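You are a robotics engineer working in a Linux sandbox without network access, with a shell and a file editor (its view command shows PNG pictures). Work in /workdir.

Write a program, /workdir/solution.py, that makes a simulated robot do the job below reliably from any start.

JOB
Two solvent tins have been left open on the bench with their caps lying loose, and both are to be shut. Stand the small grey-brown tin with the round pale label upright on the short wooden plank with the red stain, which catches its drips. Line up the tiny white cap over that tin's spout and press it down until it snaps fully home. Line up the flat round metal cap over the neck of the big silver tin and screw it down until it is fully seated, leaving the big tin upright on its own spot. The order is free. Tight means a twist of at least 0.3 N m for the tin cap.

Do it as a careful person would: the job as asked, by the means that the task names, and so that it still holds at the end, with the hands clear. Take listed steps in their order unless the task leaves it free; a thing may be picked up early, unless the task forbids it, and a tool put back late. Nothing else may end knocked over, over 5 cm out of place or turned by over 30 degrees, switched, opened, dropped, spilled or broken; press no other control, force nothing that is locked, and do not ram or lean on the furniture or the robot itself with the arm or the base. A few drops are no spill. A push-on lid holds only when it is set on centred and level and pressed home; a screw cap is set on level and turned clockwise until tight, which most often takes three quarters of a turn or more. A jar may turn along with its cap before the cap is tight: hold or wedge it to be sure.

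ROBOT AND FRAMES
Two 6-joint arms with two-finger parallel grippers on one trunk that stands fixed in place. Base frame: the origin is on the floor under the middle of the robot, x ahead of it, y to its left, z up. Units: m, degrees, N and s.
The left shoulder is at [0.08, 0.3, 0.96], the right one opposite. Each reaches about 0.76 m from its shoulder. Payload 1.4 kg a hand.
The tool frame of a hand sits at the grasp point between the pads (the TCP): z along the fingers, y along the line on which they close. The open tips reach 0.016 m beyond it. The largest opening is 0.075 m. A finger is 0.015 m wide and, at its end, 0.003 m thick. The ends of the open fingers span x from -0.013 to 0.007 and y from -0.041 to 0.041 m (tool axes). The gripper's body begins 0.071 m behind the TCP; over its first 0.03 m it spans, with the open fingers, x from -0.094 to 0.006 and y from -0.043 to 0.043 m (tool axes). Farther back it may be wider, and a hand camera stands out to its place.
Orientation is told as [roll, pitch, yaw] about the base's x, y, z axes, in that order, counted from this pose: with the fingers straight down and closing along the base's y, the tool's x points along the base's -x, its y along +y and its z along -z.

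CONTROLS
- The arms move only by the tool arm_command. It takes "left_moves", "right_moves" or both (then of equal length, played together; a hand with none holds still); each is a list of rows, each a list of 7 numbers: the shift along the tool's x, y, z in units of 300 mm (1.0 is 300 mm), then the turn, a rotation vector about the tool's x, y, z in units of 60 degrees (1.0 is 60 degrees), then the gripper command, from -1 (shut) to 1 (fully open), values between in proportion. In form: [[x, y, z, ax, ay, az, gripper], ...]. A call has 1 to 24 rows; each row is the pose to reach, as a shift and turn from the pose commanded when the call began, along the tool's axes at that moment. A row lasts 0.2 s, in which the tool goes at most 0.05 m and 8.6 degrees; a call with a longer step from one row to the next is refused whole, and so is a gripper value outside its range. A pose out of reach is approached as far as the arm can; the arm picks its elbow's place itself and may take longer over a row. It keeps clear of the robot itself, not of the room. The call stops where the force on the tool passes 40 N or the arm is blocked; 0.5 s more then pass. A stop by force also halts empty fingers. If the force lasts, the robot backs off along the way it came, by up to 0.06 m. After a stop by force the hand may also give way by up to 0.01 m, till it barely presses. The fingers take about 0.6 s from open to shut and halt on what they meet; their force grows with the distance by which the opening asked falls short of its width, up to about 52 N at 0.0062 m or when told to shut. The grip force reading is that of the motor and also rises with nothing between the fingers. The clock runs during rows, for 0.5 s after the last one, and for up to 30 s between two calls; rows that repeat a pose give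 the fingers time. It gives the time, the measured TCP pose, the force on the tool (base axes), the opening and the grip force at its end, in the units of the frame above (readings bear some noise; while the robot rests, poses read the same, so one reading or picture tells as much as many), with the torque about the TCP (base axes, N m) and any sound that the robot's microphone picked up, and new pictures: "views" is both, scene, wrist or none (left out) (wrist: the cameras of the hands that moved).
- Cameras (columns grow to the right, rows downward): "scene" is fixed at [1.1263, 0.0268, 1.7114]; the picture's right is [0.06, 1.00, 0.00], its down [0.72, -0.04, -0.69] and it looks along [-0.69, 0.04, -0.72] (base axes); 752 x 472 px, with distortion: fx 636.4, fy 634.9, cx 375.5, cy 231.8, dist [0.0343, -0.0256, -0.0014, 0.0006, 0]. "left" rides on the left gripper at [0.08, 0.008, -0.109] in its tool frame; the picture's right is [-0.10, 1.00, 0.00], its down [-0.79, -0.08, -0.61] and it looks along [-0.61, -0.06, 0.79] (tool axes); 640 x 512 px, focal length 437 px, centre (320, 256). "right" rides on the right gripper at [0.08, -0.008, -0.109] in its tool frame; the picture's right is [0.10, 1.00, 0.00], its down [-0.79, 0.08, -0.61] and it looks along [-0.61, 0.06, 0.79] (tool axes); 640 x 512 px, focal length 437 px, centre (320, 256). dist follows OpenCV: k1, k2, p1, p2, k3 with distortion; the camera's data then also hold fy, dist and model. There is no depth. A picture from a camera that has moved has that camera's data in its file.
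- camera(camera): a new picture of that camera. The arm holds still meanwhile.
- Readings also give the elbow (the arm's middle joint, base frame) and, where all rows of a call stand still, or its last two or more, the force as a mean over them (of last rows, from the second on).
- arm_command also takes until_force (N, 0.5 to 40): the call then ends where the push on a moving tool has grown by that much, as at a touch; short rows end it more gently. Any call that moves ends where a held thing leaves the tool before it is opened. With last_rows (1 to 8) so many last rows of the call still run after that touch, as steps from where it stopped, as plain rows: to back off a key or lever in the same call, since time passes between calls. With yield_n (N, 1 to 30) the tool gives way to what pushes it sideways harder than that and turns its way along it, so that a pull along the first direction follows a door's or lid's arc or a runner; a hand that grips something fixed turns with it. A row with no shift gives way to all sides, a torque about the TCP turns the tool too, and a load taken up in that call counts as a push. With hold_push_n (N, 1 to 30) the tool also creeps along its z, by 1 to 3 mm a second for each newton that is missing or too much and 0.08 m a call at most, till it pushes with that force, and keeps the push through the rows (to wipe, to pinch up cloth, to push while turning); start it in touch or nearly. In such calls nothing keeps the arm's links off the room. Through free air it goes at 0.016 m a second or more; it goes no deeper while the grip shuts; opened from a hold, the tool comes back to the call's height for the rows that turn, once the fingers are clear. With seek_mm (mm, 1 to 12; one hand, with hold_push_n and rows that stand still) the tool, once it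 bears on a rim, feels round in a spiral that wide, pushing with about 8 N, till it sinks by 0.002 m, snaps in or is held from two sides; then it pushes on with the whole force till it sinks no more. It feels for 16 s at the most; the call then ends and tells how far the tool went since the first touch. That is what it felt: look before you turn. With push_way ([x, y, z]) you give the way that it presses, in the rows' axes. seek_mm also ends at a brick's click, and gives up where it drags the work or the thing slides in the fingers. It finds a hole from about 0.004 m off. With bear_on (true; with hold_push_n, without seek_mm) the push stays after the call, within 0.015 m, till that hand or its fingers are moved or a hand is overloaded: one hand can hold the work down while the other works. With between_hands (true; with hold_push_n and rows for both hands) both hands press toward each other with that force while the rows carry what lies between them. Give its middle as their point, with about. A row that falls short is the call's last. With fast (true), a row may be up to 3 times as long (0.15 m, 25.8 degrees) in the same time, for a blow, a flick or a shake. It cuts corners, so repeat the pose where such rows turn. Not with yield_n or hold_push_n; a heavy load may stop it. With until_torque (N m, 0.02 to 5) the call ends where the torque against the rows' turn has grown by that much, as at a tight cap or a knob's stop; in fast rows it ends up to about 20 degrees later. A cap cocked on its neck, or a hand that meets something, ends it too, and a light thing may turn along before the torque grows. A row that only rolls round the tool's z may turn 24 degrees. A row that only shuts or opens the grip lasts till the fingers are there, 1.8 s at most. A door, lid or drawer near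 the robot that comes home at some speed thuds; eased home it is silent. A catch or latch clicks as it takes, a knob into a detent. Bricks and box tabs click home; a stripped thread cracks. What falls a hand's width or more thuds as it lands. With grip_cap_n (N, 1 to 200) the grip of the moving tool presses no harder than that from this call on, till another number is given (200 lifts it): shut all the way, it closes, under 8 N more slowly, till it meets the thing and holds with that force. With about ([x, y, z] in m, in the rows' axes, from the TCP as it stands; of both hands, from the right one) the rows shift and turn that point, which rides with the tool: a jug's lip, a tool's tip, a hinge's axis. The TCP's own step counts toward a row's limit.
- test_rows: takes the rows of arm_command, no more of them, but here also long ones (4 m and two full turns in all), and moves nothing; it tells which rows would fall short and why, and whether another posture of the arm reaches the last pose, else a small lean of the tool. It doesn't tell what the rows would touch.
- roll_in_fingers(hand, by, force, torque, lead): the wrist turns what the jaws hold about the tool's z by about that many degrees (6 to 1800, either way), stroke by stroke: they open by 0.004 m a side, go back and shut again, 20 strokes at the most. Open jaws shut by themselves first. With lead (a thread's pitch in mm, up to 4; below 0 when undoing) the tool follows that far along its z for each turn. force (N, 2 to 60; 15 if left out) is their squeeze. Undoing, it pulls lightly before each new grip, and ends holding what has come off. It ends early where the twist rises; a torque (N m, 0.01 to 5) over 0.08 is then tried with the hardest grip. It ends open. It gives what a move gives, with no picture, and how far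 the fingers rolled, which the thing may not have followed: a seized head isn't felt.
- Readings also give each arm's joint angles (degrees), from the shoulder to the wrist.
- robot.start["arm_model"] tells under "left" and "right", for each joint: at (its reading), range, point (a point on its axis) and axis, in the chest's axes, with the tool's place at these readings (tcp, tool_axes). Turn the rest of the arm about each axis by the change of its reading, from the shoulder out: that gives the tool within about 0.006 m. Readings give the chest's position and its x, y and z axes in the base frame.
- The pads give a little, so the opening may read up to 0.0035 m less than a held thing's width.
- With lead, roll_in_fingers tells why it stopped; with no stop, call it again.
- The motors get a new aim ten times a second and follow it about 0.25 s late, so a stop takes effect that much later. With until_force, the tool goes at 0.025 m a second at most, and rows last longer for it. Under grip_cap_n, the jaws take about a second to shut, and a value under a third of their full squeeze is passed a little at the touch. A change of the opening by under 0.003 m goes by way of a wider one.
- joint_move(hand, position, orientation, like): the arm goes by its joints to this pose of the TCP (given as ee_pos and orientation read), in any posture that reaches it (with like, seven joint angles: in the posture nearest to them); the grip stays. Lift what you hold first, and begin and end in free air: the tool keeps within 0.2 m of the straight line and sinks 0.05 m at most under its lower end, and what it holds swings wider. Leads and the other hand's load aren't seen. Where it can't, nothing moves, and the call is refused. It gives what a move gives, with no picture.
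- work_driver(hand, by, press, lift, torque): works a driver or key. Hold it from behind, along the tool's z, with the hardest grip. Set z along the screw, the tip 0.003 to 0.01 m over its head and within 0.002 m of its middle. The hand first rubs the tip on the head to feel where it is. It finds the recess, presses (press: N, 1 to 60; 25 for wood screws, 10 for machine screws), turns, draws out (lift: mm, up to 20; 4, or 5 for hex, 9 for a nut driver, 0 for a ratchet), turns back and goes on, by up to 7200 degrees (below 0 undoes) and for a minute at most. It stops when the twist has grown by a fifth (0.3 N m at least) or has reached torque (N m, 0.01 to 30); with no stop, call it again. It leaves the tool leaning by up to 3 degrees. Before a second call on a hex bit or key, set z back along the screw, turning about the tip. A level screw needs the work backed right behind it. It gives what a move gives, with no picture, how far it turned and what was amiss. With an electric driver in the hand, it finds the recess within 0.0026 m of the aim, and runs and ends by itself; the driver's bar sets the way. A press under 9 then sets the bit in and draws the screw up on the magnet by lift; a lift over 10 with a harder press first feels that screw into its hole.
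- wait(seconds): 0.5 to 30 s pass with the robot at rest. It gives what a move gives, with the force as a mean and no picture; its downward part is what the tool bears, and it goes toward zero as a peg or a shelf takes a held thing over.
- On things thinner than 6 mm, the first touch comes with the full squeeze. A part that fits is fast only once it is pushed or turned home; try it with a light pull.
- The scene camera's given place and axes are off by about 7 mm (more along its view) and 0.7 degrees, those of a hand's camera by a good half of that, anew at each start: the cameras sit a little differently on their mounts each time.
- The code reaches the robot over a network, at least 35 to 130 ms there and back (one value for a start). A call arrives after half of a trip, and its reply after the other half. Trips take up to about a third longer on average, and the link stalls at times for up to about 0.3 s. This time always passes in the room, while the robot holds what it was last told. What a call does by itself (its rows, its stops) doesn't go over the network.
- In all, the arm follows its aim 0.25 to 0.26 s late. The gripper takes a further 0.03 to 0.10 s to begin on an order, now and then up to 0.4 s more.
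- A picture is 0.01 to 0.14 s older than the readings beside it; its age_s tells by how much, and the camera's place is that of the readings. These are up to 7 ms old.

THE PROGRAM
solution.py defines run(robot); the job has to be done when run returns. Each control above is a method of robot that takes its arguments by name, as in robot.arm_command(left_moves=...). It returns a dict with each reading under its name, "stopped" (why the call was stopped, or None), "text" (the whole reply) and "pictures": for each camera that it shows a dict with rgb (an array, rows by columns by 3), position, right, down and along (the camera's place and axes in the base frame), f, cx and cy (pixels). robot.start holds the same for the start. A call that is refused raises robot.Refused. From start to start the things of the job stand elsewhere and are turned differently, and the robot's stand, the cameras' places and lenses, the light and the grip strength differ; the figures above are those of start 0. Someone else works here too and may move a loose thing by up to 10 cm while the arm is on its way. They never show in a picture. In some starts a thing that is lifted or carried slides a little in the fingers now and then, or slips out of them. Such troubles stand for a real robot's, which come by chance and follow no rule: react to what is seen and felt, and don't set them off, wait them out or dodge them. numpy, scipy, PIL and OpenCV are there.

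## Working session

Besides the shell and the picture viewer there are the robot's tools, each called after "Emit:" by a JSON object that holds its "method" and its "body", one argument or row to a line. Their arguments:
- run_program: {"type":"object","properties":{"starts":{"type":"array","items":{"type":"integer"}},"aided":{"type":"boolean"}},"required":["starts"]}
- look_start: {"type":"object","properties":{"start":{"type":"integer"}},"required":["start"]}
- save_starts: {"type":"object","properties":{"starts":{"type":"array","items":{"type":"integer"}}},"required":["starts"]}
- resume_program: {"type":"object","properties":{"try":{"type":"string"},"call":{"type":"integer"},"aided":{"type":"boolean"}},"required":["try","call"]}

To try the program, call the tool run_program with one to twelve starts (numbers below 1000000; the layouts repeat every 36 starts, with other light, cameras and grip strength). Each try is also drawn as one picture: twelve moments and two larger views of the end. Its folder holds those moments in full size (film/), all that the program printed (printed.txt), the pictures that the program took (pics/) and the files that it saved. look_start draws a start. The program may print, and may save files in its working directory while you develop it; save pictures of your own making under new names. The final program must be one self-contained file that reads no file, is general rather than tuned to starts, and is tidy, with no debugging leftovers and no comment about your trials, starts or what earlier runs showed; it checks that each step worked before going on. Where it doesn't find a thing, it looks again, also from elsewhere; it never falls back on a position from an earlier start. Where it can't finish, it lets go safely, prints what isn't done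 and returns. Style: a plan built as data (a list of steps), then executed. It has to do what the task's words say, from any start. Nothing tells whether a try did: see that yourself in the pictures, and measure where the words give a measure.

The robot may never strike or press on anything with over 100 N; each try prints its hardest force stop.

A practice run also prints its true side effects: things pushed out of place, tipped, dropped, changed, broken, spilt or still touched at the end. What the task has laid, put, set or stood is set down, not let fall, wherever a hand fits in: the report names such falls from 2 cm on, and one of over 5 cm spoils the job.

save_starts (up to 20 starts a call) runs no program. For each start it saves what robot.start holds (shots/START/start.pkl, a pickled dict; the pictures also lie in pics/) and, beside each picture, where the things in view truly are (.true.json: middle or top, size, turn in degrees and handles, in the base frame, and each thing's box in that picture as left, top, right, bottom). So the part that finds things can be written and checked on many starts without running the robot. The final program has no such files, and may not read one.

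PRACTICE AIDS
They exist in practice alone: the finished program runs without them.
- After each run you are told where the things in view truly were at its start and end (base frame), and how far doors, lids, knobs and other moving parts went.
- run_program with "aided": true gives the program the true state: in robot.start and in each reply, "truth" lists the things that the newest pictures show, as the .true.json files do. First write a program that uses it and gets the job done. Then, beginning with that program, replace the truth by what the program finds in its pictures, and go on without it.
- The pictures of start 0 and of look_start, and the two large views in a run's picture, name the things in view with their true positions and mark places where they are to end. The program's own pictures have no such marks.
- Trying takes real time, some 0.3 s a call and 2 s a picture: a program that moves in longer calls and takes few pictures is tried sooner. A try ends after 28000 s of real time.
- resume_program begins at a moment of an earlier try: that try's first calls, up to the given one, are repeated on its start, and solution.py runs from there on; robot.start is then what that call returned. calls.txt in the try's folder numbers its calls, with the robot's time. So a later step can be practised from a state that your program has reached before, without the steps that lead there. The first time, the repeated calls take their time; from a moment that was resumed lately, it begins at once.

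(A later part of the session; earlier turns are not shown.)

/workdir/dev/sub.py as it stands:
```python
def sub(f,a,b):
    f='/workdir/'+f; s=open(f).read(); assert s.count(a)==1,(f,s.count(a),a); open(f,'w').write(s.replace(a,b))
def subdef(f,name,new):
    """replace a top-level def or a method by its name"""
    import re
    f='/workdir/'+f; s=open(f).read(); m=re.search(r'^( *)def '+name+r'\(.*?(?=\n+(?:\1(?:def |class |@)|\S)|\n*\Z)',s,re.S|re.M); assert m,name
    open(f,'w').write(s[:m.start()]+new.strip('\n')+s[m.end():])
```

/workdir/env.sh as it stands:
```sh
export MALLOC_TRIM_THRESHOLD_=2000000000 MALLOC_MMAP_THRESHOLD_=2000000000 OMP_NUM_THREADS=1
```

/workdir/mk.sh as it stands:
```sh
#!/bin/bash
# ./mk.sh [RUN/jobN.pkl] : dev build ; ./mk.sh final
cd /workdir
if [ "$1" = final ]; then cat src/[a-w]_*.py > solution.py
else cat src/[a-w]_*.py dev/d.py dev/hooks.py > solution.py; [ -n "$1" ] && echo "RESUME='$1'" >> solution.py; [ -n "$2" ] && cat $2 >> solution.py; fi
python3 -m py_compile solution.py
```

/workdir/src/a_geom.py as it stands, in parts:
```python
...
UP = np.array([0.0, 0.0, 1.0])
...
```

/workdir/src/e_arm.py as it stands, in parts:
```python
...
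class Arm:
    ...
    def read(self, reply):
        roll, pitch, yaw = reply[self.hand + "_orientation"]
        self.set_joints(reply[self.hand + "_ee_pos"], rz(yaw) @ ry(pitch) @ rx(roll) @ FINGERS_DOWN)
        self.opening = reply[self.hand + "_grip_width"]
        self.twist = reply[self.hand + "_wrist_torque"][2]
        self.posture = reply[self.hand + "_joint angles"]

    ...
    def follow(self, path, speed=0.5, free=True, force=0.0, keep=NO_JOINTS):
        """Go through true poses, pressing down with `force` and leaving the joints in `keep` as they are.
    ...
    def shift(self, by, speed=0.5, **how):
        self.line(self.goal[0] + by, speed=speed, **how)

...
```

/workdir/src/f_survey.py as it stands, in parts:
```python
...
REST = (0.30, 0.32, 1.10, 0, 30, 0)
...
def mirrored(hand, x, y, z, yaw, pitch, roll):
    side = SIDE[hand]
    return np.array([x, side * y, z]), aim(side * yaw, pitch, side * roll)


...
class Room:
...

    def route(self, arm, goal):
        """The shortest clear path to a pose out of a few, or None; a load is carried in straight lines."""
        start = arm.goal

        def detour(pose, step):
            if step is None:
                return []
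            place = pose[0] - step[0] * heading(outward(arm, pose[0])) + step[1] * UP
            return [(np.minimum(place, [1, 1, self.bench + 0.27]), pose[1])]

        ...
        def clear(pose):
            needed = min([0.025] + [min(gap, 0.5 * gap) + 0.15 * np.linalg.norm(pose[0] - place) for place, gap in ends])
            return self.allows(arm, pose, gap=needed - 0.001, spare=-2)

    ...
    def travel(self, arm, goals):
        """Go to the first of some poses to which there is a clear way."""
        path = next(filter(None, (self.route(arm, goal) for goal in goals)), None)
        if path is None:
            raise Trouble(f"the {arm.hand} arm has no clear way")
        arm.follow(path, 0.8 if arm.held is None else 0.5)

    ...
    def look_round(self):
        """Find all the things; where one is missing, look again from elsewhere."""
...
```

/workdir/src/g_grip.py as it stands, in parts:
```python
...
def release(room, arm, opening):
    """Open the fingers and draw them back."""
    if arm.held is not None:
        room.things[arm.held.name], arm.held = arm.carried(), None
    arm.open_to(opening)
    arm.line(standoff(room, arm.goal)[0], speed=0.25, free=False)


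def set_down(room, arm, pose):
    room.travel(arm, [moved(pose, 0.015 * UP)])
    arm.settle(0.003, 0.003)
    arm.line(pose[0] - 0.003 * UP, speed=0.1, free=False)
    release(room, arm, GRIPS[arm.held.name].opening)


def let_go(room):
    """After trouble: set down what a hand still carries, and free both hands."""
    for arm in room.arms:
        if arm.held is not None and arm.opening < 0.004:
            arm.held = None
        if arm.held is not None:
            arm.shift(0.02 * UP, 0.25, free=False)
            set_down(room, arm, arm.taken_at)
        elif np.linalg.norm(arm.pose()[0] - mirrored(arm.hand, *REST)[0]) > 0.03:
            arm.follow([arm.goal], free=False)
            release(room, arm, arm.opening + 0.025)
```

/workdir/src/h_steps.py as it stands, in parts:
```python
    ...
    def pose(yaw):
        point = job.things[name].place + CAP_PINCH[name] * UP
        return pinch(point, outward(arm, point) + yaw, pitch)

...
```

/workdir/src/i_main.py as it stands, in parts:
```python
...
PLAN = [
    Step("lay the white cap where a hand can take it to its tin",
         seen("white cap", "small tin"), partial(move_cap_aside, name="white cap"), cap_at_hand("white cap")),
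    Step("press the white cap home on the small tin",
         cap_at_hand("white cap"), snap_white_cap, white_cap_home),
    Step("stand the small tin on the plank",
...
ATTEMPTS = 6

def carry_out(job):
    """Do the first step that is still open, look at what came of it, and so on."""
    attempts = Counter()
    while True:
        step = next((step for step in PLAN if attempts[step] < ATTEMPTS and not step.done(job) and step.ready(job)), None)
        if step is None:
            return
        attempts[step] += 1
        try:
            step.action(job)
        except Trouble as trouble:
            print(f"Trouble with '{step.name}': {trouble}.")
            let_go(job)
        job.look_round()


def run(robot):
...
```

```bash
cd /workdir && cat dev/hooks.py dev/d.py dev/mock.py dev/sub.py dev/lib.py; cat src/b_calib.py
```

```text
# ---- dev hooks
import sys, traceback
JOB=[None]
def _n(): return JOB[0].rig.robot.n if JOB[0] else 0
def P(*a): print(f"{_n()}[{JOB[0].rig.robot.last['t']:.0f}]",*a,flush=True)
def _wrap(owner,name,before=None,after=None):
    f=owner[name] if isinstance(owner,dict) else getattr(owner,name)
    def g(*a,**k):
        if before: before(*a,**k)
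        r=f(*a,**k)
        if after: after(r,*a,**k)
        return r
    g.__name__=name
    if isinstance(owner,dict): owner[name]=g
    else: setattr(owner,name,g)
def mm(x): return (np.asarray(x)*1000).round(1)
def pitch_of(R): return round(float(np.degrees(np.arccos(-R[2,2]))))
def tpack(t): return None if t is None else (t.name,t.place,t.axes)
def tun(t): return None if t is None else THINGS[t[0]].at(t[1],t[2])
def _look(v,arm):
    j=JOB[0]; v.n=_n(); d=vdump(v); d['things']={n:tpack(t) for n,t in j.things.items()}; d['arms']={a.hand:(a.pose(),a.opening,tpack(a.held)) for a in j.arms}; d['truth']=j.rig.robot.last.get('truth'); d['caller']=sys._getframe(2).f_code.co_name
    d['state']=jstate(j)
    pickle.dump(d,open(f'v{v.n:03d}_{arm.hand}.pkl','wb'))
NOPNG=False
def jsave(job):
    pickle.dump(dict(start=job.rig.robot.start,cal=job.rig.calibration.__dict__),open('base.pkl','wb')) if not os.path.exists('base.pkl') else None
    pickle.dump(dict(state=jstate(job)),open(f'job{_n()}.pkl','wb'))
def jstate(job):
    return dict(n=_n(),arms={a.hand:{k:(tpack(v) if k=='held' else v) for k,v in a.__dict__.items() if k!='rig'} for a in job.arms},
           things={n:tpack(t) for n,t in job.things.items()},job={k:(tpack(v) if k=='spot' else v) for k,v in job.__dict__.items() if k not in('rig','arms','things')})
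def jload(robot,path):
    d=pickle.load(open('/workdir/runs/'+path,'rb')); d=d if 'cal' in d else d['state']|pickle.load(open('/workdir/runs/'+os.path.dirname(path)+'/base.pkl','rb')); spy=Spy(robot,d['n']); spy.start=d['start']; job=Job(spy); job.rig.calibration.__dict__.update(d['cal'])
    for a in job.arms: a.__dict__.update(d['arms'][a.hand]); a.held=tun(a.held)
    job.things={n:tun(t) for n,t in d['things'].items()}; job.__dict__.update(d['job']); job.spot=tun(job.spot); return job
def truth_line(*names):
    j=JOB[0]; return ' '.join(f"{n}:{[v for k,v in (tr(j.rig,n) or {}).items()]}" for n in names if tr(j.rig,n))
G=globals()
_wrap(Job,'__init__',after=lambda r,j,robot: JOB.__setitem__(0,j))
_wrap(Arm,'look',after=_look)
_wrap(Room,'look_round',after=lambda r,j: P('FOUND bench',round(j.bench or 0,4),'edge',round(j.edge or 0,3),'; '.join(f"{n} {mm(t.place).round()} {bearing(t.axes[:,0]):.0f} s{t.support:.2f}" for n,t in j.things.items())))
_wrap(G,'match',after=lambda r,t,v,reach: P('    match',v.hand[0],getattr(v,'n',0),t.name,mm(across_sight(v,t.place)@(r.place-t.place)),f's{r.support:.2f}'))
_wrap(G,'move_in',before=lambda j,a,n,p: P('move_in',a.hand,n,mm(p[0]).round(),'yaw',round(yaw_of(p)),'pitch',pitch_of(p[1]),'margin',round(margin(a.joints_for(p)))))
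_wrap(G,'grasp',after=lambda r,a,n: P('  grasp',n,a.opening,'dp',mm(a.pose()[0]-a.goal[0])))
_wrap(G,'cap_offset',after=lambda r,j,a,*x: P('  OFFSET',mm(r@rz(yaw_of(a.goal))),'dp',mm((a.pose()[0]-a.goal[0])@rz(yaw_of(a.goal))),'roll',round(float(np.degrees(a.goal[1][2,1])),1),truth_line('spout cap' if a.held.name=='white cap' else 'tin cap')))
_wrap(G,'choose_stroke',after=lambda r,*a: P('  stroke',r))
_wrap(G,'release',before=lambda j,a,*x: P('  release',a.hand))
_wrap(G,'slide_big_tin',before=lambda j,t: P('SLIDE to',mm(t.place).round(),round(bearing(t.axes[:,0]))))
_wrap(Room,'watch',after=lambda r,j,a,p,s: P('  watch',a.hand,mm(a.goal[0]).round(),'yaw',round(yaw_of(a.goal)),'pitch',pitch_of(a.goal[1])))
def _follow(r,a,path,speed=.5,free=True,force=0.,keep=None):
    if force or not free: P('    ~',a.hand[0],'F',force,'yaw',round(yaw_of(a.goal)),'dp',mm(a.pose()[0]-a.goal[0]),'dR',turn_of(a.pose()[1]@a.goal[1].T).round(1),'T',a.twist,'w',a.opening,'f',a.rig.robot.last[a.hand+'_contact_force'])
_wrap(Arm,'follow',after=_follow)
_wrap(Arm,'press',after=lambda r,a,f: P('    press',f,mm(a.pose()[0]-a.goal[0])))
def _step(s):
    def act(job): jsave(job); P('STEP',s.name); s.action(job)
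    return s._replace(action=act)
PLAN=[_step(s) for s in PLAN]
_run=run
def run(robot):
    so=sys.stdout; sys.stdout=open('log.txt','w')
    try:
        if RESUME: G.get('experiment',carry_out)(jload(robot,RESUME))
        else: _run(Spy(robot))
    except BaseException: traceback.print_exc(file=sys.stdout); raise
    finally:
        sys.stdout.close(); sys.stdout=so
        print('\n'.join(l.strip()[:130] for l in open('log.txt') if l.startswith(('Trouble','Not done','Cannot'))))
RESUME=None


import pickle, os, time
np.set_printoptions(precision=2,suppress=True,linewidth=200)
def vdump(v):
    return {k:x for k,x in v.__dict__.items() if k in ('hand','q','slack','opening','f','centre','eye','axes','tcp','tool_axes')}|{'png':cv2.imencode('.png',v.rgb)[1]}
def vload(d):
    v=View(d['hand'],dict(rgb=cv2.imdecode(d['png'],1),f=d['f'],cx=d['centre'][0]+.5,cy=d['centre'][1]+.5),d['q'],d['slack'],d['opening'])
    for k in ('eye','axes','tcp','tool_axes'): setattr(v,k,d[k])
    o=(v.eye-v.tcp)@v.tool_axes; v.mask_fingers((o,v.tool_axes.T@v.axes))
    return v
class Spy:
    """counts calls, keeps last reply"""
    def __init__(s,robot,n=0): s.r=robot; s.n=n; s.start=robot.start; s.last=dict(robot.start); s.Refused=robot.Refused
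    def __getattr__(s,name):
        def f(**kw):
            o=getattr(s.r,name)(**kw); s.n+=1; s.last.update(o)
            for l in o.get('text','').split('\n'):
                if any(w in l.lower() for w in ('sound','heard','click','thud','micro')): print('   >>',s.n,l)
            return o
        return f
def tr(rig,name):
    t=rig.robot.last.get('truth') or []
    for x in (t['things'] if isinstance(t,dict) else t):
        if x['name']==name: return {k:v for k,v in x.items() if k not in('name','box','size')}
exec(open('/workdir/dev/lib.py').read())
import traceback
L=pickle.load(open('/workdir/dev/layouts.pkl','rb')); start=pickle.load(open('/workdir/shots/0/start.pkl','rb'))
class R0: start=start; Refused=KeyError
LOG=[]; ST={}
def play(s,cmds,**o):
    for a,p in cmds.items():
        a.command=p[-1]; a.q=a.joints_for(a.goal); a.slack=np.zeros(6); ST['rows']+=len(p); ST['m']=min(ST['m'],min(margin(q) for q in p))
        if a.grip>-1: a.opening=(a.grip+1)/2*WIDEST
    s.sounds.append('heard: snap')
Rig.play=play; Arm.anchor=lambda s,q:None
def grasp(a,n): a.grip=-1; a.opening=GRIPS[n].width; ST['turn0']=yaw_of(a.goal)
Room.confirm=lambda s,a,n:np.zeros(3)
def lr(s): s.rest()
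Room.look_round=lr
def cap_offset(job,arm): return arm.carried().place-mouth_of(job.things[TIN_OF[arm.held.name]]).place
_f=Arm.follow
def follow(s,path,speed=.5,free=True,force=0.,keep=NO_JOINTS):
    y=yaw_of(s.goal); _f(s,path,speed,False,force,keep)
    if force>0 and s.held is None and s.grip<0: ST['turn']+=y-yaw_of(s.goal); s.twist=max(0.05,(ST['turn']-260)*.02)
    else: s.twist=0
Arm.follow=follow
def pit(R): return round(float(np.degrees(np.arccos(-R[2,2]))))
_m=move_in
def move_in(j,a,n,p): LOG.append(f"{a.hand[0]}:{n[0]}{n.split()[-1][0]} y{round(yaw_of(p))} p{pit(p[1])}"+(f" h{p[0][2]-.9:.2f}" if 'tin' in n else '')); _m(j,a,n,p)
_c=choose_stroke
def choose_stroke(*a): r=_c(*a); LOG.append(f"st{r[1]}/{r[2]}"); return r
_w=Room.watch
def watch(j,a,p,s):
    _w(j,a,p,s); e=a.goal[0]+a.goal[1]@CAMERA_PLACE[a.hand]; u=unit((p-e)*[1,1,0]); r=(p-e)@a.goal[1]@CAMERA_AXES[a.hand]; assert r[1]<0; LOG.append(f"w{np.linalg.norm(p-e):.2f}/{np.degrees(np.arccos(abs(u@s))):.0f}")
Room.watch=watch
_s=slide_big_tin
def slide_big_tin(j,t): LOG.append(f"SLIDE{((t.place-j.things['big tin'].place)[:2]*100).round()}{bearing(t.axes[:,0]):.0f}"); _s(j,t)
def make(n,dx,move=None):
    b,pl=L[n]; b=b+[dx,0]; job=Job(R0); job.bench=.9; job.edge=b[0]-.15
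    job.things={k:THINGS[k].at([*(b+o),.9],rz(-90)) for k,o in {'big tin':[0,0],'metal cap':[-.06,.1],'small tin':[-.02,.2],'white cap':[-.07,.27]}.items()}
    job.things['plank']=THINGS['plank'].at([pl[0][0]+dx,pl[0][1],.9],rz(pl[1]))
    if move: job.things[move[0]].place+=move[1]
    job.spot=job.things['big tin']
    for a in job.arms: a.goal=mirrored(a.hand,*REST); a.q=a.command=a.joints_for(a.goal); a.twist=0
    return job
def sim(n,dx,move=None):
    LOG.clear(); ST.update(rows=0,m=99,turn=0); job=make(n,dx,move); t=time.time(); import io,contextlib; o=io.StringIO()
    try:
        with contextlib.redirect_stdout(o): carry_out(job)
    except Exception: LOG.append(traceback.format_exc()[-400:])
    nd=[s.name[:14] for s in PLAN if not s.done(job)]
    return not nd and not o.getvalue(),f"{n} {dx:+.2f} {move or ''} {' '.join(LOG)} |m{ST['m']:.0f} {time.time()-t:.0f}s {'NOT DONE '+str(nd) if nd else ''} {set(l.split(': ')[-1] for l in o.getvalue().splitlines()) or ''}"
if __name__=='__main__':
    for n in eval(sys.argv[1]):
        for dx in eval(sys.argv[2]): print(sim(n,dx)[1],flush=True)
def sub(f,a,b):
    f='/workdir/'+f; s=open(f).read(); assert s.count(a)==1,(f,s.count(a),a); open(f,'w').write(s.replace(a,b))
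def subdef(f,name,new):
    """replace a top-level def or a method by its name"""
    import re
    f='/workdir/'+f; s=open(f).read(); m=re.search(r'^( *)def '+name+r'\(.*?(?=\n+(?:\1(?:def |class |@)|\S)|\n*\Z)',s,re.S|re.M); assert m,name
    open(f,'w').write(s[:m.start()]+new.strip('\n')+s[m.end():])
import glob,pickle,time,sys,json,os
for _f in sorted(glob.glob('/workdir/src/[a-w]_*.py')): exec(compile(open(_f).read(),_f,'exec'))
np.set_printoptions(precision=2,suppress=True,linewidth=200)
def rpy_to_R(o): return rz(o[2])@ry(o[1])@rx(o[0])@FINGERS_DOWN
def mk(d,prev=None):
    h=d['cam']; q=inverse(h,np.array(d[h+'_ee_pos']),rpy_to_R(d[h+'_orientation']))
    return View(h,d['pic'],q,np.tanh((inverse(h,*d['cmd'][h])-q)/0.1),d[h+'_grip_width'])
def tile(ims,cols,out='/workdir/pics/a.png'):
    ims=list(ims)
    while len(ims)%cols: ims.append(ims[0]*0)
    cv2.imwrite(out,np.vstack([np.hstack(ims[i:i+cols]) for i in range(0,len(ims),cols)]))
exec(open('/workdir/dev/d.py').read())
def loadrun(run):
    D,cd=pickle.load(open(run+'/cal.pkl','rb')); c=Calibration(); c.__dict__.update(cd); n=int(run.split('start')[-1])%36; T={}
    for f in glob.glob(f'/workdir/shots/{n}/pics/*.true.json'):
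        for t in json.load(open(f))['things']: T[t['name']]=t
    OFF={'thinner tin':[0,0],'tin cap':[-.06,.1],'naphtha tin':[-.02,.2],'spout cap':[-.07,.27]}
    for k in OFF:
        if k in T: b=np.array(T[k]['centre'][:2])-OFF[k]
    for k in OFF: T.setdefault(k,dict(centre=[*(b+OFF[k]),.9],yaw=-90))
    return [vload(d) for d in D],c,T
def crop(v,things,centre,size,out=240,gamma=1.0,dots=True):
    c,d=v.project(np.asarray(centre,float))
    if d<0.05 or not v.shows(c): return None
    sc=out/(size*v.f/d); up=v.project(np.asarray(centre)+[0,0,.01])[0]-c; up/=np.linalg.norm(up); A=sc*np.array([[-up[1],up[0]],[-up[0],-up[1]]])
    M=np.c_[A,out/2-A@c]; im=cv2.warpAffine(np.uint8(255*(v.rgb[:,:,::-1]/255)**gamma),M,(out,out),flags=cv2.INTER_CUBIC)
    for th in things if dots else []:
        p=v.project(th.outline(v.eye)[0])[0]
        for x,ok in zip(p@A.T+M[:,2],v.clear(p)): cv2.circle(im,np.int32(x*8),8,(0,255,0) if ok else (0,0,255),-1,cv2.LINE_AA,3)
    return im
NM={'big tin':'thinner tin','small tin':'naphtha tin','plank':'finish test plank','metal cap':'tin cap','white cap':'spout cap'}


# ---------------------------------------------------------------- self-calibration

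CAMERA_PLACE = {"left": np.array([0.080, 0.0076, -0.109]), "right": np.array([0.0805, -0.008, -0.109])}
CAMERA_AXES = {hand: Rotation.from_matrix(np.array([[-0.10 * s, 1.0, 0.0], [-0.787, -0.079 * s, -0.612],
                                                    [-0.609, -0.061 * s, 0.790]]).T).as_matrix()
               for hand, s in SIDE.items()}
FLEX = np.array([0.0, 0.043, 0.04, 0.25, 0.85, 0.0])  # degrees per N m of the arm's own weight
BACKLASH = np.array([0.14, 0.02, 0.01, 0.01, 0.07, 0.04])
# Expected size of each unknown of an arm: joint offsets (degrees), the camera's shift (mm) and turn (degrees),
# the root's shift (mm) and lean (degrees).
ERROR_SPREAD = np.r_[1.0, 0.5, 0.6, 2.5, 2.0, 2.5, [3.0] * 3, [0.3] * 3, 8.0, 8.0, 4.0, 0.5, 0.5]
JITTER = np.array([0.0003] * 3 + [0.0008] * 3)  # what is left over in a single picture (m, radians)
BENCH_REGION = ((0.35, 0.85), (-0.55, 0.55))


class Calibration:
    """Errors of the joint readings and camera mounts, found from how the room shifts between pictures."""

    def __init__(self):
        self.errors = {hand: np.zeros(len(ERROR_SPREAD)) for hand in SIDE}
        self.bench = None
        self.landmarks = np.zeros((0, 3))
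        self.descriptors = np.zeros((0, 128), np.float32)

    def joint_error(self, hand, q, slack):
        return self.errors[hand][:6] + FLEX * gravity_torques(hand, q) - BACKLASH * slack

    def mount(self, hand):
        errors = self.errors[hand]
        return CAMERA_PLACE[hand] + errors[6:9] / 1000, turn(np.radians(errors[9:12])) @ CAMERA_AXES[hand]

    def root(self, hand):
        errors = self.errors[hand]
        return arm_root(hand) + errors[12:15] / 1000, turn(np.radians([*errors[15:], 0]))

    def true_pose(self, hand, q, slack):
        place, axes = forward(hand, q + self.joint_error(hand, q, slack))[:2]
        root, lean = self.root(hand)
        return root + lean @ (place - arm_root(hand)), lean @ axes

    def joints_for(self, hand, pose, slack=0.0):
        """What the joints read when the tool truly has this pose."""
        root, lean = self.root(hand)
        q = inverse(hand, arm_root(hand) + (pose[0] - root) @ lean, lean.T @ pose[1])
        return q - self.joint_error(hand, q, slack)

    def place_view(self, view, nudge=np.zeros(6)):
        """Set the camera and tool poses of a picture; returns how they change with the arm's unknowns."""
        place, axes = self.true_pose(view.hand, view.q, view.slack)
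        offset, mount_axes = self.mount(view.hand)
        view.eye = place + axes @ offset + nudge[:3]
        view.tool_axes = turn(nudge[3:]) @ axes
        view.axes = view.tool_axes @ mount_axes
        view.tcp = view.eye - view.tool_axes @ offset
        by_lean = np.vstack([-skew(view.eye - arm_root(view.hand)), np.eye(3)])[:, :2]
        return np.hstack([np.radians(jacobian(view.hand, view.q + self.errors[view.hand][:6], view.eye)),
                          block_diag(axes / 1000, np.radians(axes)), np.eye(6, 3) / 1000, np.radians(by_lean)])

    def fit(self, views):
        """Bundle adjustment over all the pictures, with the bench top held level."""
        seen_in, track, rays, descriptors = match_views(views)
        count, each = len(views), len(ERROR_SPREAD)
        if len(track) < 30 * count:
            return False
        spread = np.r_[ERROR_SPREAD, ERROR_SPREAD, np.tile(JITTER, count), 0.02]
        unknowns = np.zeros(len(spread))
        points, level = None, None
        for step in range(16):
            self.errors = {"left": unknowns[:each], "right": unknowns[each:2 * each]}
            chain = np.hstack([np.zeros((6 * count, 2 * each)), np.eye(6 * count), np.zeros((6 * count, 1))])
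            for i, view in enumerate(views):
                first = 0 if view.hand == "left" else each
                chain[6 * i:6 * i + 6, first:first + each] = self.place_view(view, unknowns[2 * each + 6 * i:][:6])
            eyes = np.array([view.eye for view in views])[seen_in]
            axes = np.array([view.axes for view in views])[seen_in]
            if step in (0, 3, 6):
                points = triangulate(eyes, np.einsum("nij,nj->ni", axes, np.c_[rays, np.ones(len(rays))]), track)
            miss, by_point, by_camera = reproject(points[track], eyes, axes, rays)
            weight = 4 / (1 + (miss ** 2).sum(1) / max(0.7, 30 * 0.5 ** step) ** 2)
            by_unknown = by_camera @ chain.reshape(count, 6, -1)[seen_in]
            gather = coo_matrix((weight, (track, np.arange(len(track))))).tocsr()
            turned = by_point.transpose(0, 2, 1)
            own = (gather @ (turned @ by_point).reshape(-1, 9)).reshape(-1, 3, 3) + 10 * np.eye(3)
            pull = gather @ np.einsum("nij,nj->ni", turned, miss)
            cross = (gather @ (turned @ by_unknown).reshape(len(track), -1)).reshape(len(points), 3, -1)
            flat = (by_unknown * np.sqrt(weight)[:, None, None]).reshape(-1, len(spread))
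            normal = flat.T @ flat + np.diag(spread ** -2)
            slope = flat.T @ (miss * np.sqrt(weight)[:, None]).ravel() + unknowns / spread ** 2
            if step >= 9:
                near = in_region(points, BENCH_REGION)
                level = densest(points[near, 2]) if level is None else level
                height = points[:, 2] - level - unknowns[-1]
                hold = near / 0.002 ** 2 / (1 + (height / 0.0015) ** 2) ** 2
                own[:, 2, 2] += hold
                pull[:, 2] += hold * height
                cross[:, 2, -1] -= hold
                normal[-1, -1] += hold.sum()
                slope[-1] -= hold @ height
            own = np.linalg.inv(own)
            reduced = (own @ cross).reshape(-1, len(spread))
            change = -np.linalg.solve(normal - cross.reshape(-1, len(spread)).T @ reduced,
                                      slope - reduced.T @ pull.ravel())
            unknowns = unknowns + change
            points = points - np.einsum("nij,nj->ni", own, pull + cross @ change)
        good = np.linalg.norm(miss, axis=1) < 1.0
        good &= (np.bincount(track, good)[track] >= 3) & (np.trace(own, axis1=1, axis2=2)[track] < 0.01 ** 2)
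        for view in views:
            view.mask_fingers(self.mount(view.hand))
        self.bench = level + unknowns[-1]
        self.landmarks, self.descriptors = points[track[good]], descriptors[good]
        return good.sum() > 20 * count

    def register(self, view):
        """Place a new picture by the joint readings, then trim its pose to the landmarks that it shows."""
        self.place_view(view)
        view.mask_fingers(self.mount(view.hand))
        if not len(self.landmarks):
            return
        rays, descriptors = view.features()
        pixels, depth = view.project(self.landmarks)
        visible = np.where((depth > 0.08) & view.shows(pixels))[0]
        if len(visible) < 20 or len(rays) < 20:
            return
        likeness = descriptors @ self.descriptors[visible].T
        best = visible[likeness.argmax(1)]
        sure = (likeness.max(1) > 0.9) & (np.linalg.norm(pixels[best] - view.centre - rays * view.f, axis=1) < 12)
        points, rays, nudge = self.landmarks[best[sure]], rays[sure], np.zeros(6)
        spread = JITTER * [2, 2, 2, 3, 3, 3]
        for scale in (6, 3, 1.5, 1, 1) if len(points) >= 12 else ():
            miss, _, by_camera = reproject(points, view.eye[None], view.axes[None], rays)
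            weight = 1 / (1 + (miss ** 2).sum(1) / scale ** 2) ** 2
            normal = np.einsum("n,nij,nik->jk", weight, by_camera, by_camera) + np.diag(spread ** -2)
            nudge -= np.linalg.solve(normal, np.einsum("n,nij,ni->j", weight, by_camera, miss) + nudge / spread ** 2)
            self.place_view(view, nudge)


def in_region(points, region):
    (x0, x1), (y0, y1) = region
    return (points[:, 0] > x0) & (points[:, 0] < x1) & (points[:, 1] > y0) & (points[:, 1] < y1)


def densest(values, width=0.004):
    values = np.sort(values)
    start = np.argmax(np.searchsorted(values, values + width) - np.arange(len(values)))
    return values[start] + width / 2


def triangulate(eyes, directions, track):
    directions = unit(directions)
    across = np.eye(3) - directions[:, :, None] * directions[:, None, :]
    normal, right = np.zeros((track.max() + 1, 3, 3)), np.zeros((track.max() + 1, 3, 1))
    np.add.at(normal, track, across)
    np.add.at(right, track, across @ eyes[:, :, None])
    return np.linalg.solve(normal + 1e-9 * np.eye(3), right)[:, :, 0]


def reproject(points, eyes, axes, rays, focal=437.0):
    """Pixel error of each sighting, and its change with the point and with the camera's shift and turn."""
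    sight = points - eyes
    local = (sight[:, None, :] @ axes)[:, 0]
    depth = np.maximum(local[:, 2:], 0.05)
    lens = np.concatenate([np.tile(np.eye(2), (len(local), 1, 1)), -(local[:, :2] / depth)[:, :, None]], axis=2)
    by_point = (focal / depth)[:, :, None] * lens @ axes.transpose(0, 2, 1)
    return (local[:, :2] / depth - rays) * focal, by_point, np.concatenate([-by_point, by_point @ skew(sight)], axis=2)


def match_views(views):
    """Features seen in three or more pictures: picture number, track number, ray and descriptor of each sighting."""
    features = [view.features() for view in views]
    first = np.cumsum([0] + [len(rays) for rays, _ in features])
    links = [np.zeros((0, 2), int)]
    for i, (rays, descriptors) in enumerate(features):
        for j, (other_rays, other_descriptors) in enumerate(features[:i]):
            if views[i].axes[:, 2] @ views[j].axes[:, 2] < 0.45 or min(len(rays), len(other_rays)) < 20:
                continue
            likeness = descriptors @ other_descriptors.T
            rows, best = np.arange(len(rays)), likeness.argmax(1)
            top = likeness[rows, best]
            mutual = likeness.max(0)[best] <= top
            likeness[rows, best] = 0
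            sure = np.where(mutual & (1 - top < 0.64 * (1 - likeness.max(1))))[0]
            if len(sure) < 15:
                continue
            agree = cv2.findEssentialMat(rays[sure], other_rays[best[sure]], np.eye(3),
                                         cv2.USAC_FAST, 0.999, 1 / views[i].f)[1]
            if agree is not None and np.count_nonzero(agree) >= 15:
                sure = sure[agree.ravel() > 0]
                links.append(np.c_[first[i] + sure, first[j] + best[sure]])
    links = np.vstack(links)
    label = connected_components(coo_matrix((np.ones(len(links)), links.T), (first[-1],) * 2), False)[1]
    seen_in = np.repeat(np.arange(len(views)), np.diff(first))
    sightings = np.bincount(label)
    pictures = np.bincount(np.unique(np.c_[label, seen_in], axis=0)[:, 0])
    keep = ((sightings >= 3) & (sightings == pictures))[label]
    return (seen_in[keep], np.unique(label[keep], return_inverse=True)[1],
            np.vstack([rays for rays, _ in features])[keep], np.vstack([d for _, d in features])[keep])
```

```bash
cd /workdir && . env.sh && cat > /tmp/ed.py <<'EOF'
exec(open('/workdir/dev/sub.py').read())
sub('src/f_survey.py','''    def route(self, arm, goal):
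        """The shortest clear path to a pose out of a few, or None; a load is carried in straight lines."""''','''    def route(self, arm, goal, berth=0.025):
        """The shortest path to a pose, out of a few, that gives the room a berth, or None.
        A load is carried in straight lines."""''')
sub('src/f_survey.py','needed = min([0.025] + [min(gap','needed = min([berth] + [min(gap')
sub('src/f_survey.py','(self.route(arm, goal) for goal in goals)), None)','(self.route(arm, goal, berth) for goal in goals for berth in (0.025, 0.011))), None)')
EOF
python3 /tmp/ed.py && python3 dev/mock.py "[31,9]" "[-0.02,0.02]"; cat runs/027_start0/printed.txt | tail -20; grep -n -i -B6 -A12 "trouble" runs/027_start0/log.txt | cut -c1-220 | head -80
```

```text
31 -0.02  r:wc y33 p61 w0.21/12 l:st y0 p65 h0.07 w0.24/0 SLIDE[-7.  0.]-78 r:nn y7 p60 r:mc y-12 p67 w0.24/0 l:bt y-68 p85 h0.13 st45/-5 r:mc y51 p60 SLIDE[7. 0.]-90 r:mc y9 p60 |m9 10s  
31 +0.02  r:wc y31 p70 w0.21/24 l:st y0 p75 h0.09 w0.24/0 r:mc y17 p43 SLIDE[-7.  6.]-78 r:nn y7 p70 r:mc y-5 p58 w0.24/0 l:bt y-68 p85 h0.13 st45/-10 r:mc y56 p70 SLIDE[ 7. -6.]-90 r:mc y14 p65 |m6 14s  
9 -0.02  l:wc y-16 p55 w0.21/0 l:st y0 p60 h0.07 w0.30/12 SLIDE[-2.  0.]-78 r:nn y16 p65 r:mc y7 p61 w0.24/0 l:bt y-68 p85 h0.13 st45/-10 r:mc y60 p75 SLIDE[2. 0.]-90 r:mc y17 p65 |m6 14s  
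9 +0.02  l:wc y-15 p64 w0.24/0 l:st y0 p70 h0.09 w0.34/24 SLIDE[-5.  2.]-78 r:nn y15 p70 r:mc y-5 p76 w0.24/0 l:bt y-68 p85 h0.13 st45/-10 r:mc y61 p80 SLIDE[ 5. -2.]-90 r:mc y18 p70 |m5 12s  
Trouble with 'stand the small tin on the plank': a move was stopped: stopped in row 10 (left hand): the held thing left the tool; the commanded pose is now the measured o
48-90[162] FOUND bench 0.8976 edge 0.493 big tin [ 643. -126.  897.] -91 s0.47; small tin [627.  75. 898.] 86 s0.40; plank [694. 295. 897.] 76 s0.46; metal cap [584. -26. 897.] 0 s0.66; white cap [ 628.   74. 1010.] 0 s0
49-90[162] STEP stand the small tin on the plank
50-90[162] move_in left small tin [625.  75. 972.] yaw -4 pitch 55 margin 36
51-93[177]     match l 93 small tin [0.5 1. ] s0.41
52-95[180]     match l 95 small tin [ 0.4 -0.9] s0.37
53-97[186]   grasp small tin 0.0462 dp [ 0.6  0.2 -0.3]
54:Trouble with 'stand the small tin on the plank': a move was stopped: stopped in row 10 (left hand): the held thing left the tool; the commanded pose is now the measured one.
55-101[193]     ~ l F 0.0 yaw -3 dp [ 0.5  0.4 -2.1] dR [0.  0.1 0. ] T 0.03 w 0.0001 f [-3.8, 0.8, -2.3]
56-101[193]   release left
57-103[197]     ~ l F 0.0 yaw -3 dp [ 0.1  0.4 -1.8] dR [-0.1 -0.  -0.1] T -0.05 w 0.0249 f [6.6, -3.7, 2.4]
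58-122[229] FOUND bench 0.8976 edge 0.493 big tin [ 643. -126.  897.] -91 s0.46; small tin [645.  80. 898.] 84 s0.41; plank [694. 295. 897.] 76 s0.45; metal cap [584. -26. 897.] 0 s0.65; white cap [ 645.   80. 1010.] 0 s
59-122[229] STEP stand the small tin on the plank
60-122[229] move_in left small tin [642.  80. 972.] yaw -6 pitch 55 margin 31
61-125[243]     match l 125 small tin [ 0.8 -0.8] s0.40
62-127[244]     match l 127 small tin [ 0.3 -0.9] s0.36
63-132[252]   grasp small tin 0.0458 dp [0.9 0.3 1. ]
64-137[274]   watch right [ 668.  163. 1021.] yaw 73 pitch 88
65-138[274]     match r 138 plank [ 1.5 -1.6] s0.64
66-143[280]     ~ l F 0.0 yaw 0 dp [-0.1 -1.2  4.7] dR [-0.  -0.4 -0.2] T 0.04 w 0.0458 f [7.2, 0.5, 1.9]
```

View /workdir/start0/pics/000_scene.png

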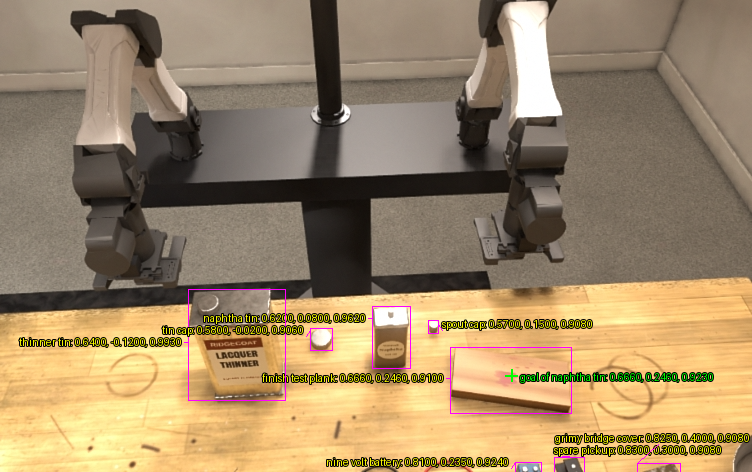

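```bash
cd /workdir && . env.sh && cat > /tmp/ed.py <<'EOF'
exec(open('/workdir/dev/sub.py').read())
subdef('src/i_main.py','carry_out','''
def carry_out(job):
    """Do the first step that is still open, look at what came of it, and so on."""
    attempts = Counter()
    while True:
        step = next((step for step in PLAN if attempts[step] < ATTEMPTS and not step.done(job) and step.ready(job)), None)
        if step is None:
            return
        attempts[step] += 1
        try:
            step.action(job)
        except Trouble as trouble:
            print(f"Trouble with '{step.name}': {trouble}.")
            let_go(job)
        job.look_round()
''')
subdef('src/g_grip.py','let_go','''
def let_go(room):
    """After trouble: set down what a hand still carries, and free both hands."""
    for arm in room.arms:
        if arm.held is not None and arm.opening > 0.004:
            try:
                arm.shift(0.02 * UP, 0.25, free=False)
                set_down(room, arm, arm.taken_at)
                continue
            except Trouble as trouble:
                print(f"Trouble setting a thing down: {trouble}.")
        if arm.opening < 0.004:
            arm.held = None
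        if np.linalg.norm(arm.pose()[0] - mirrored(arm.hand, *REST)[0]) > 0.03:
            arm.follow([arm.goal], free=False)
            release(room, arm, arm.opening + 0.025)
''')
EOF
python3 /tmp/ed.py && ./mk.sh
```

```text
(no output)
```

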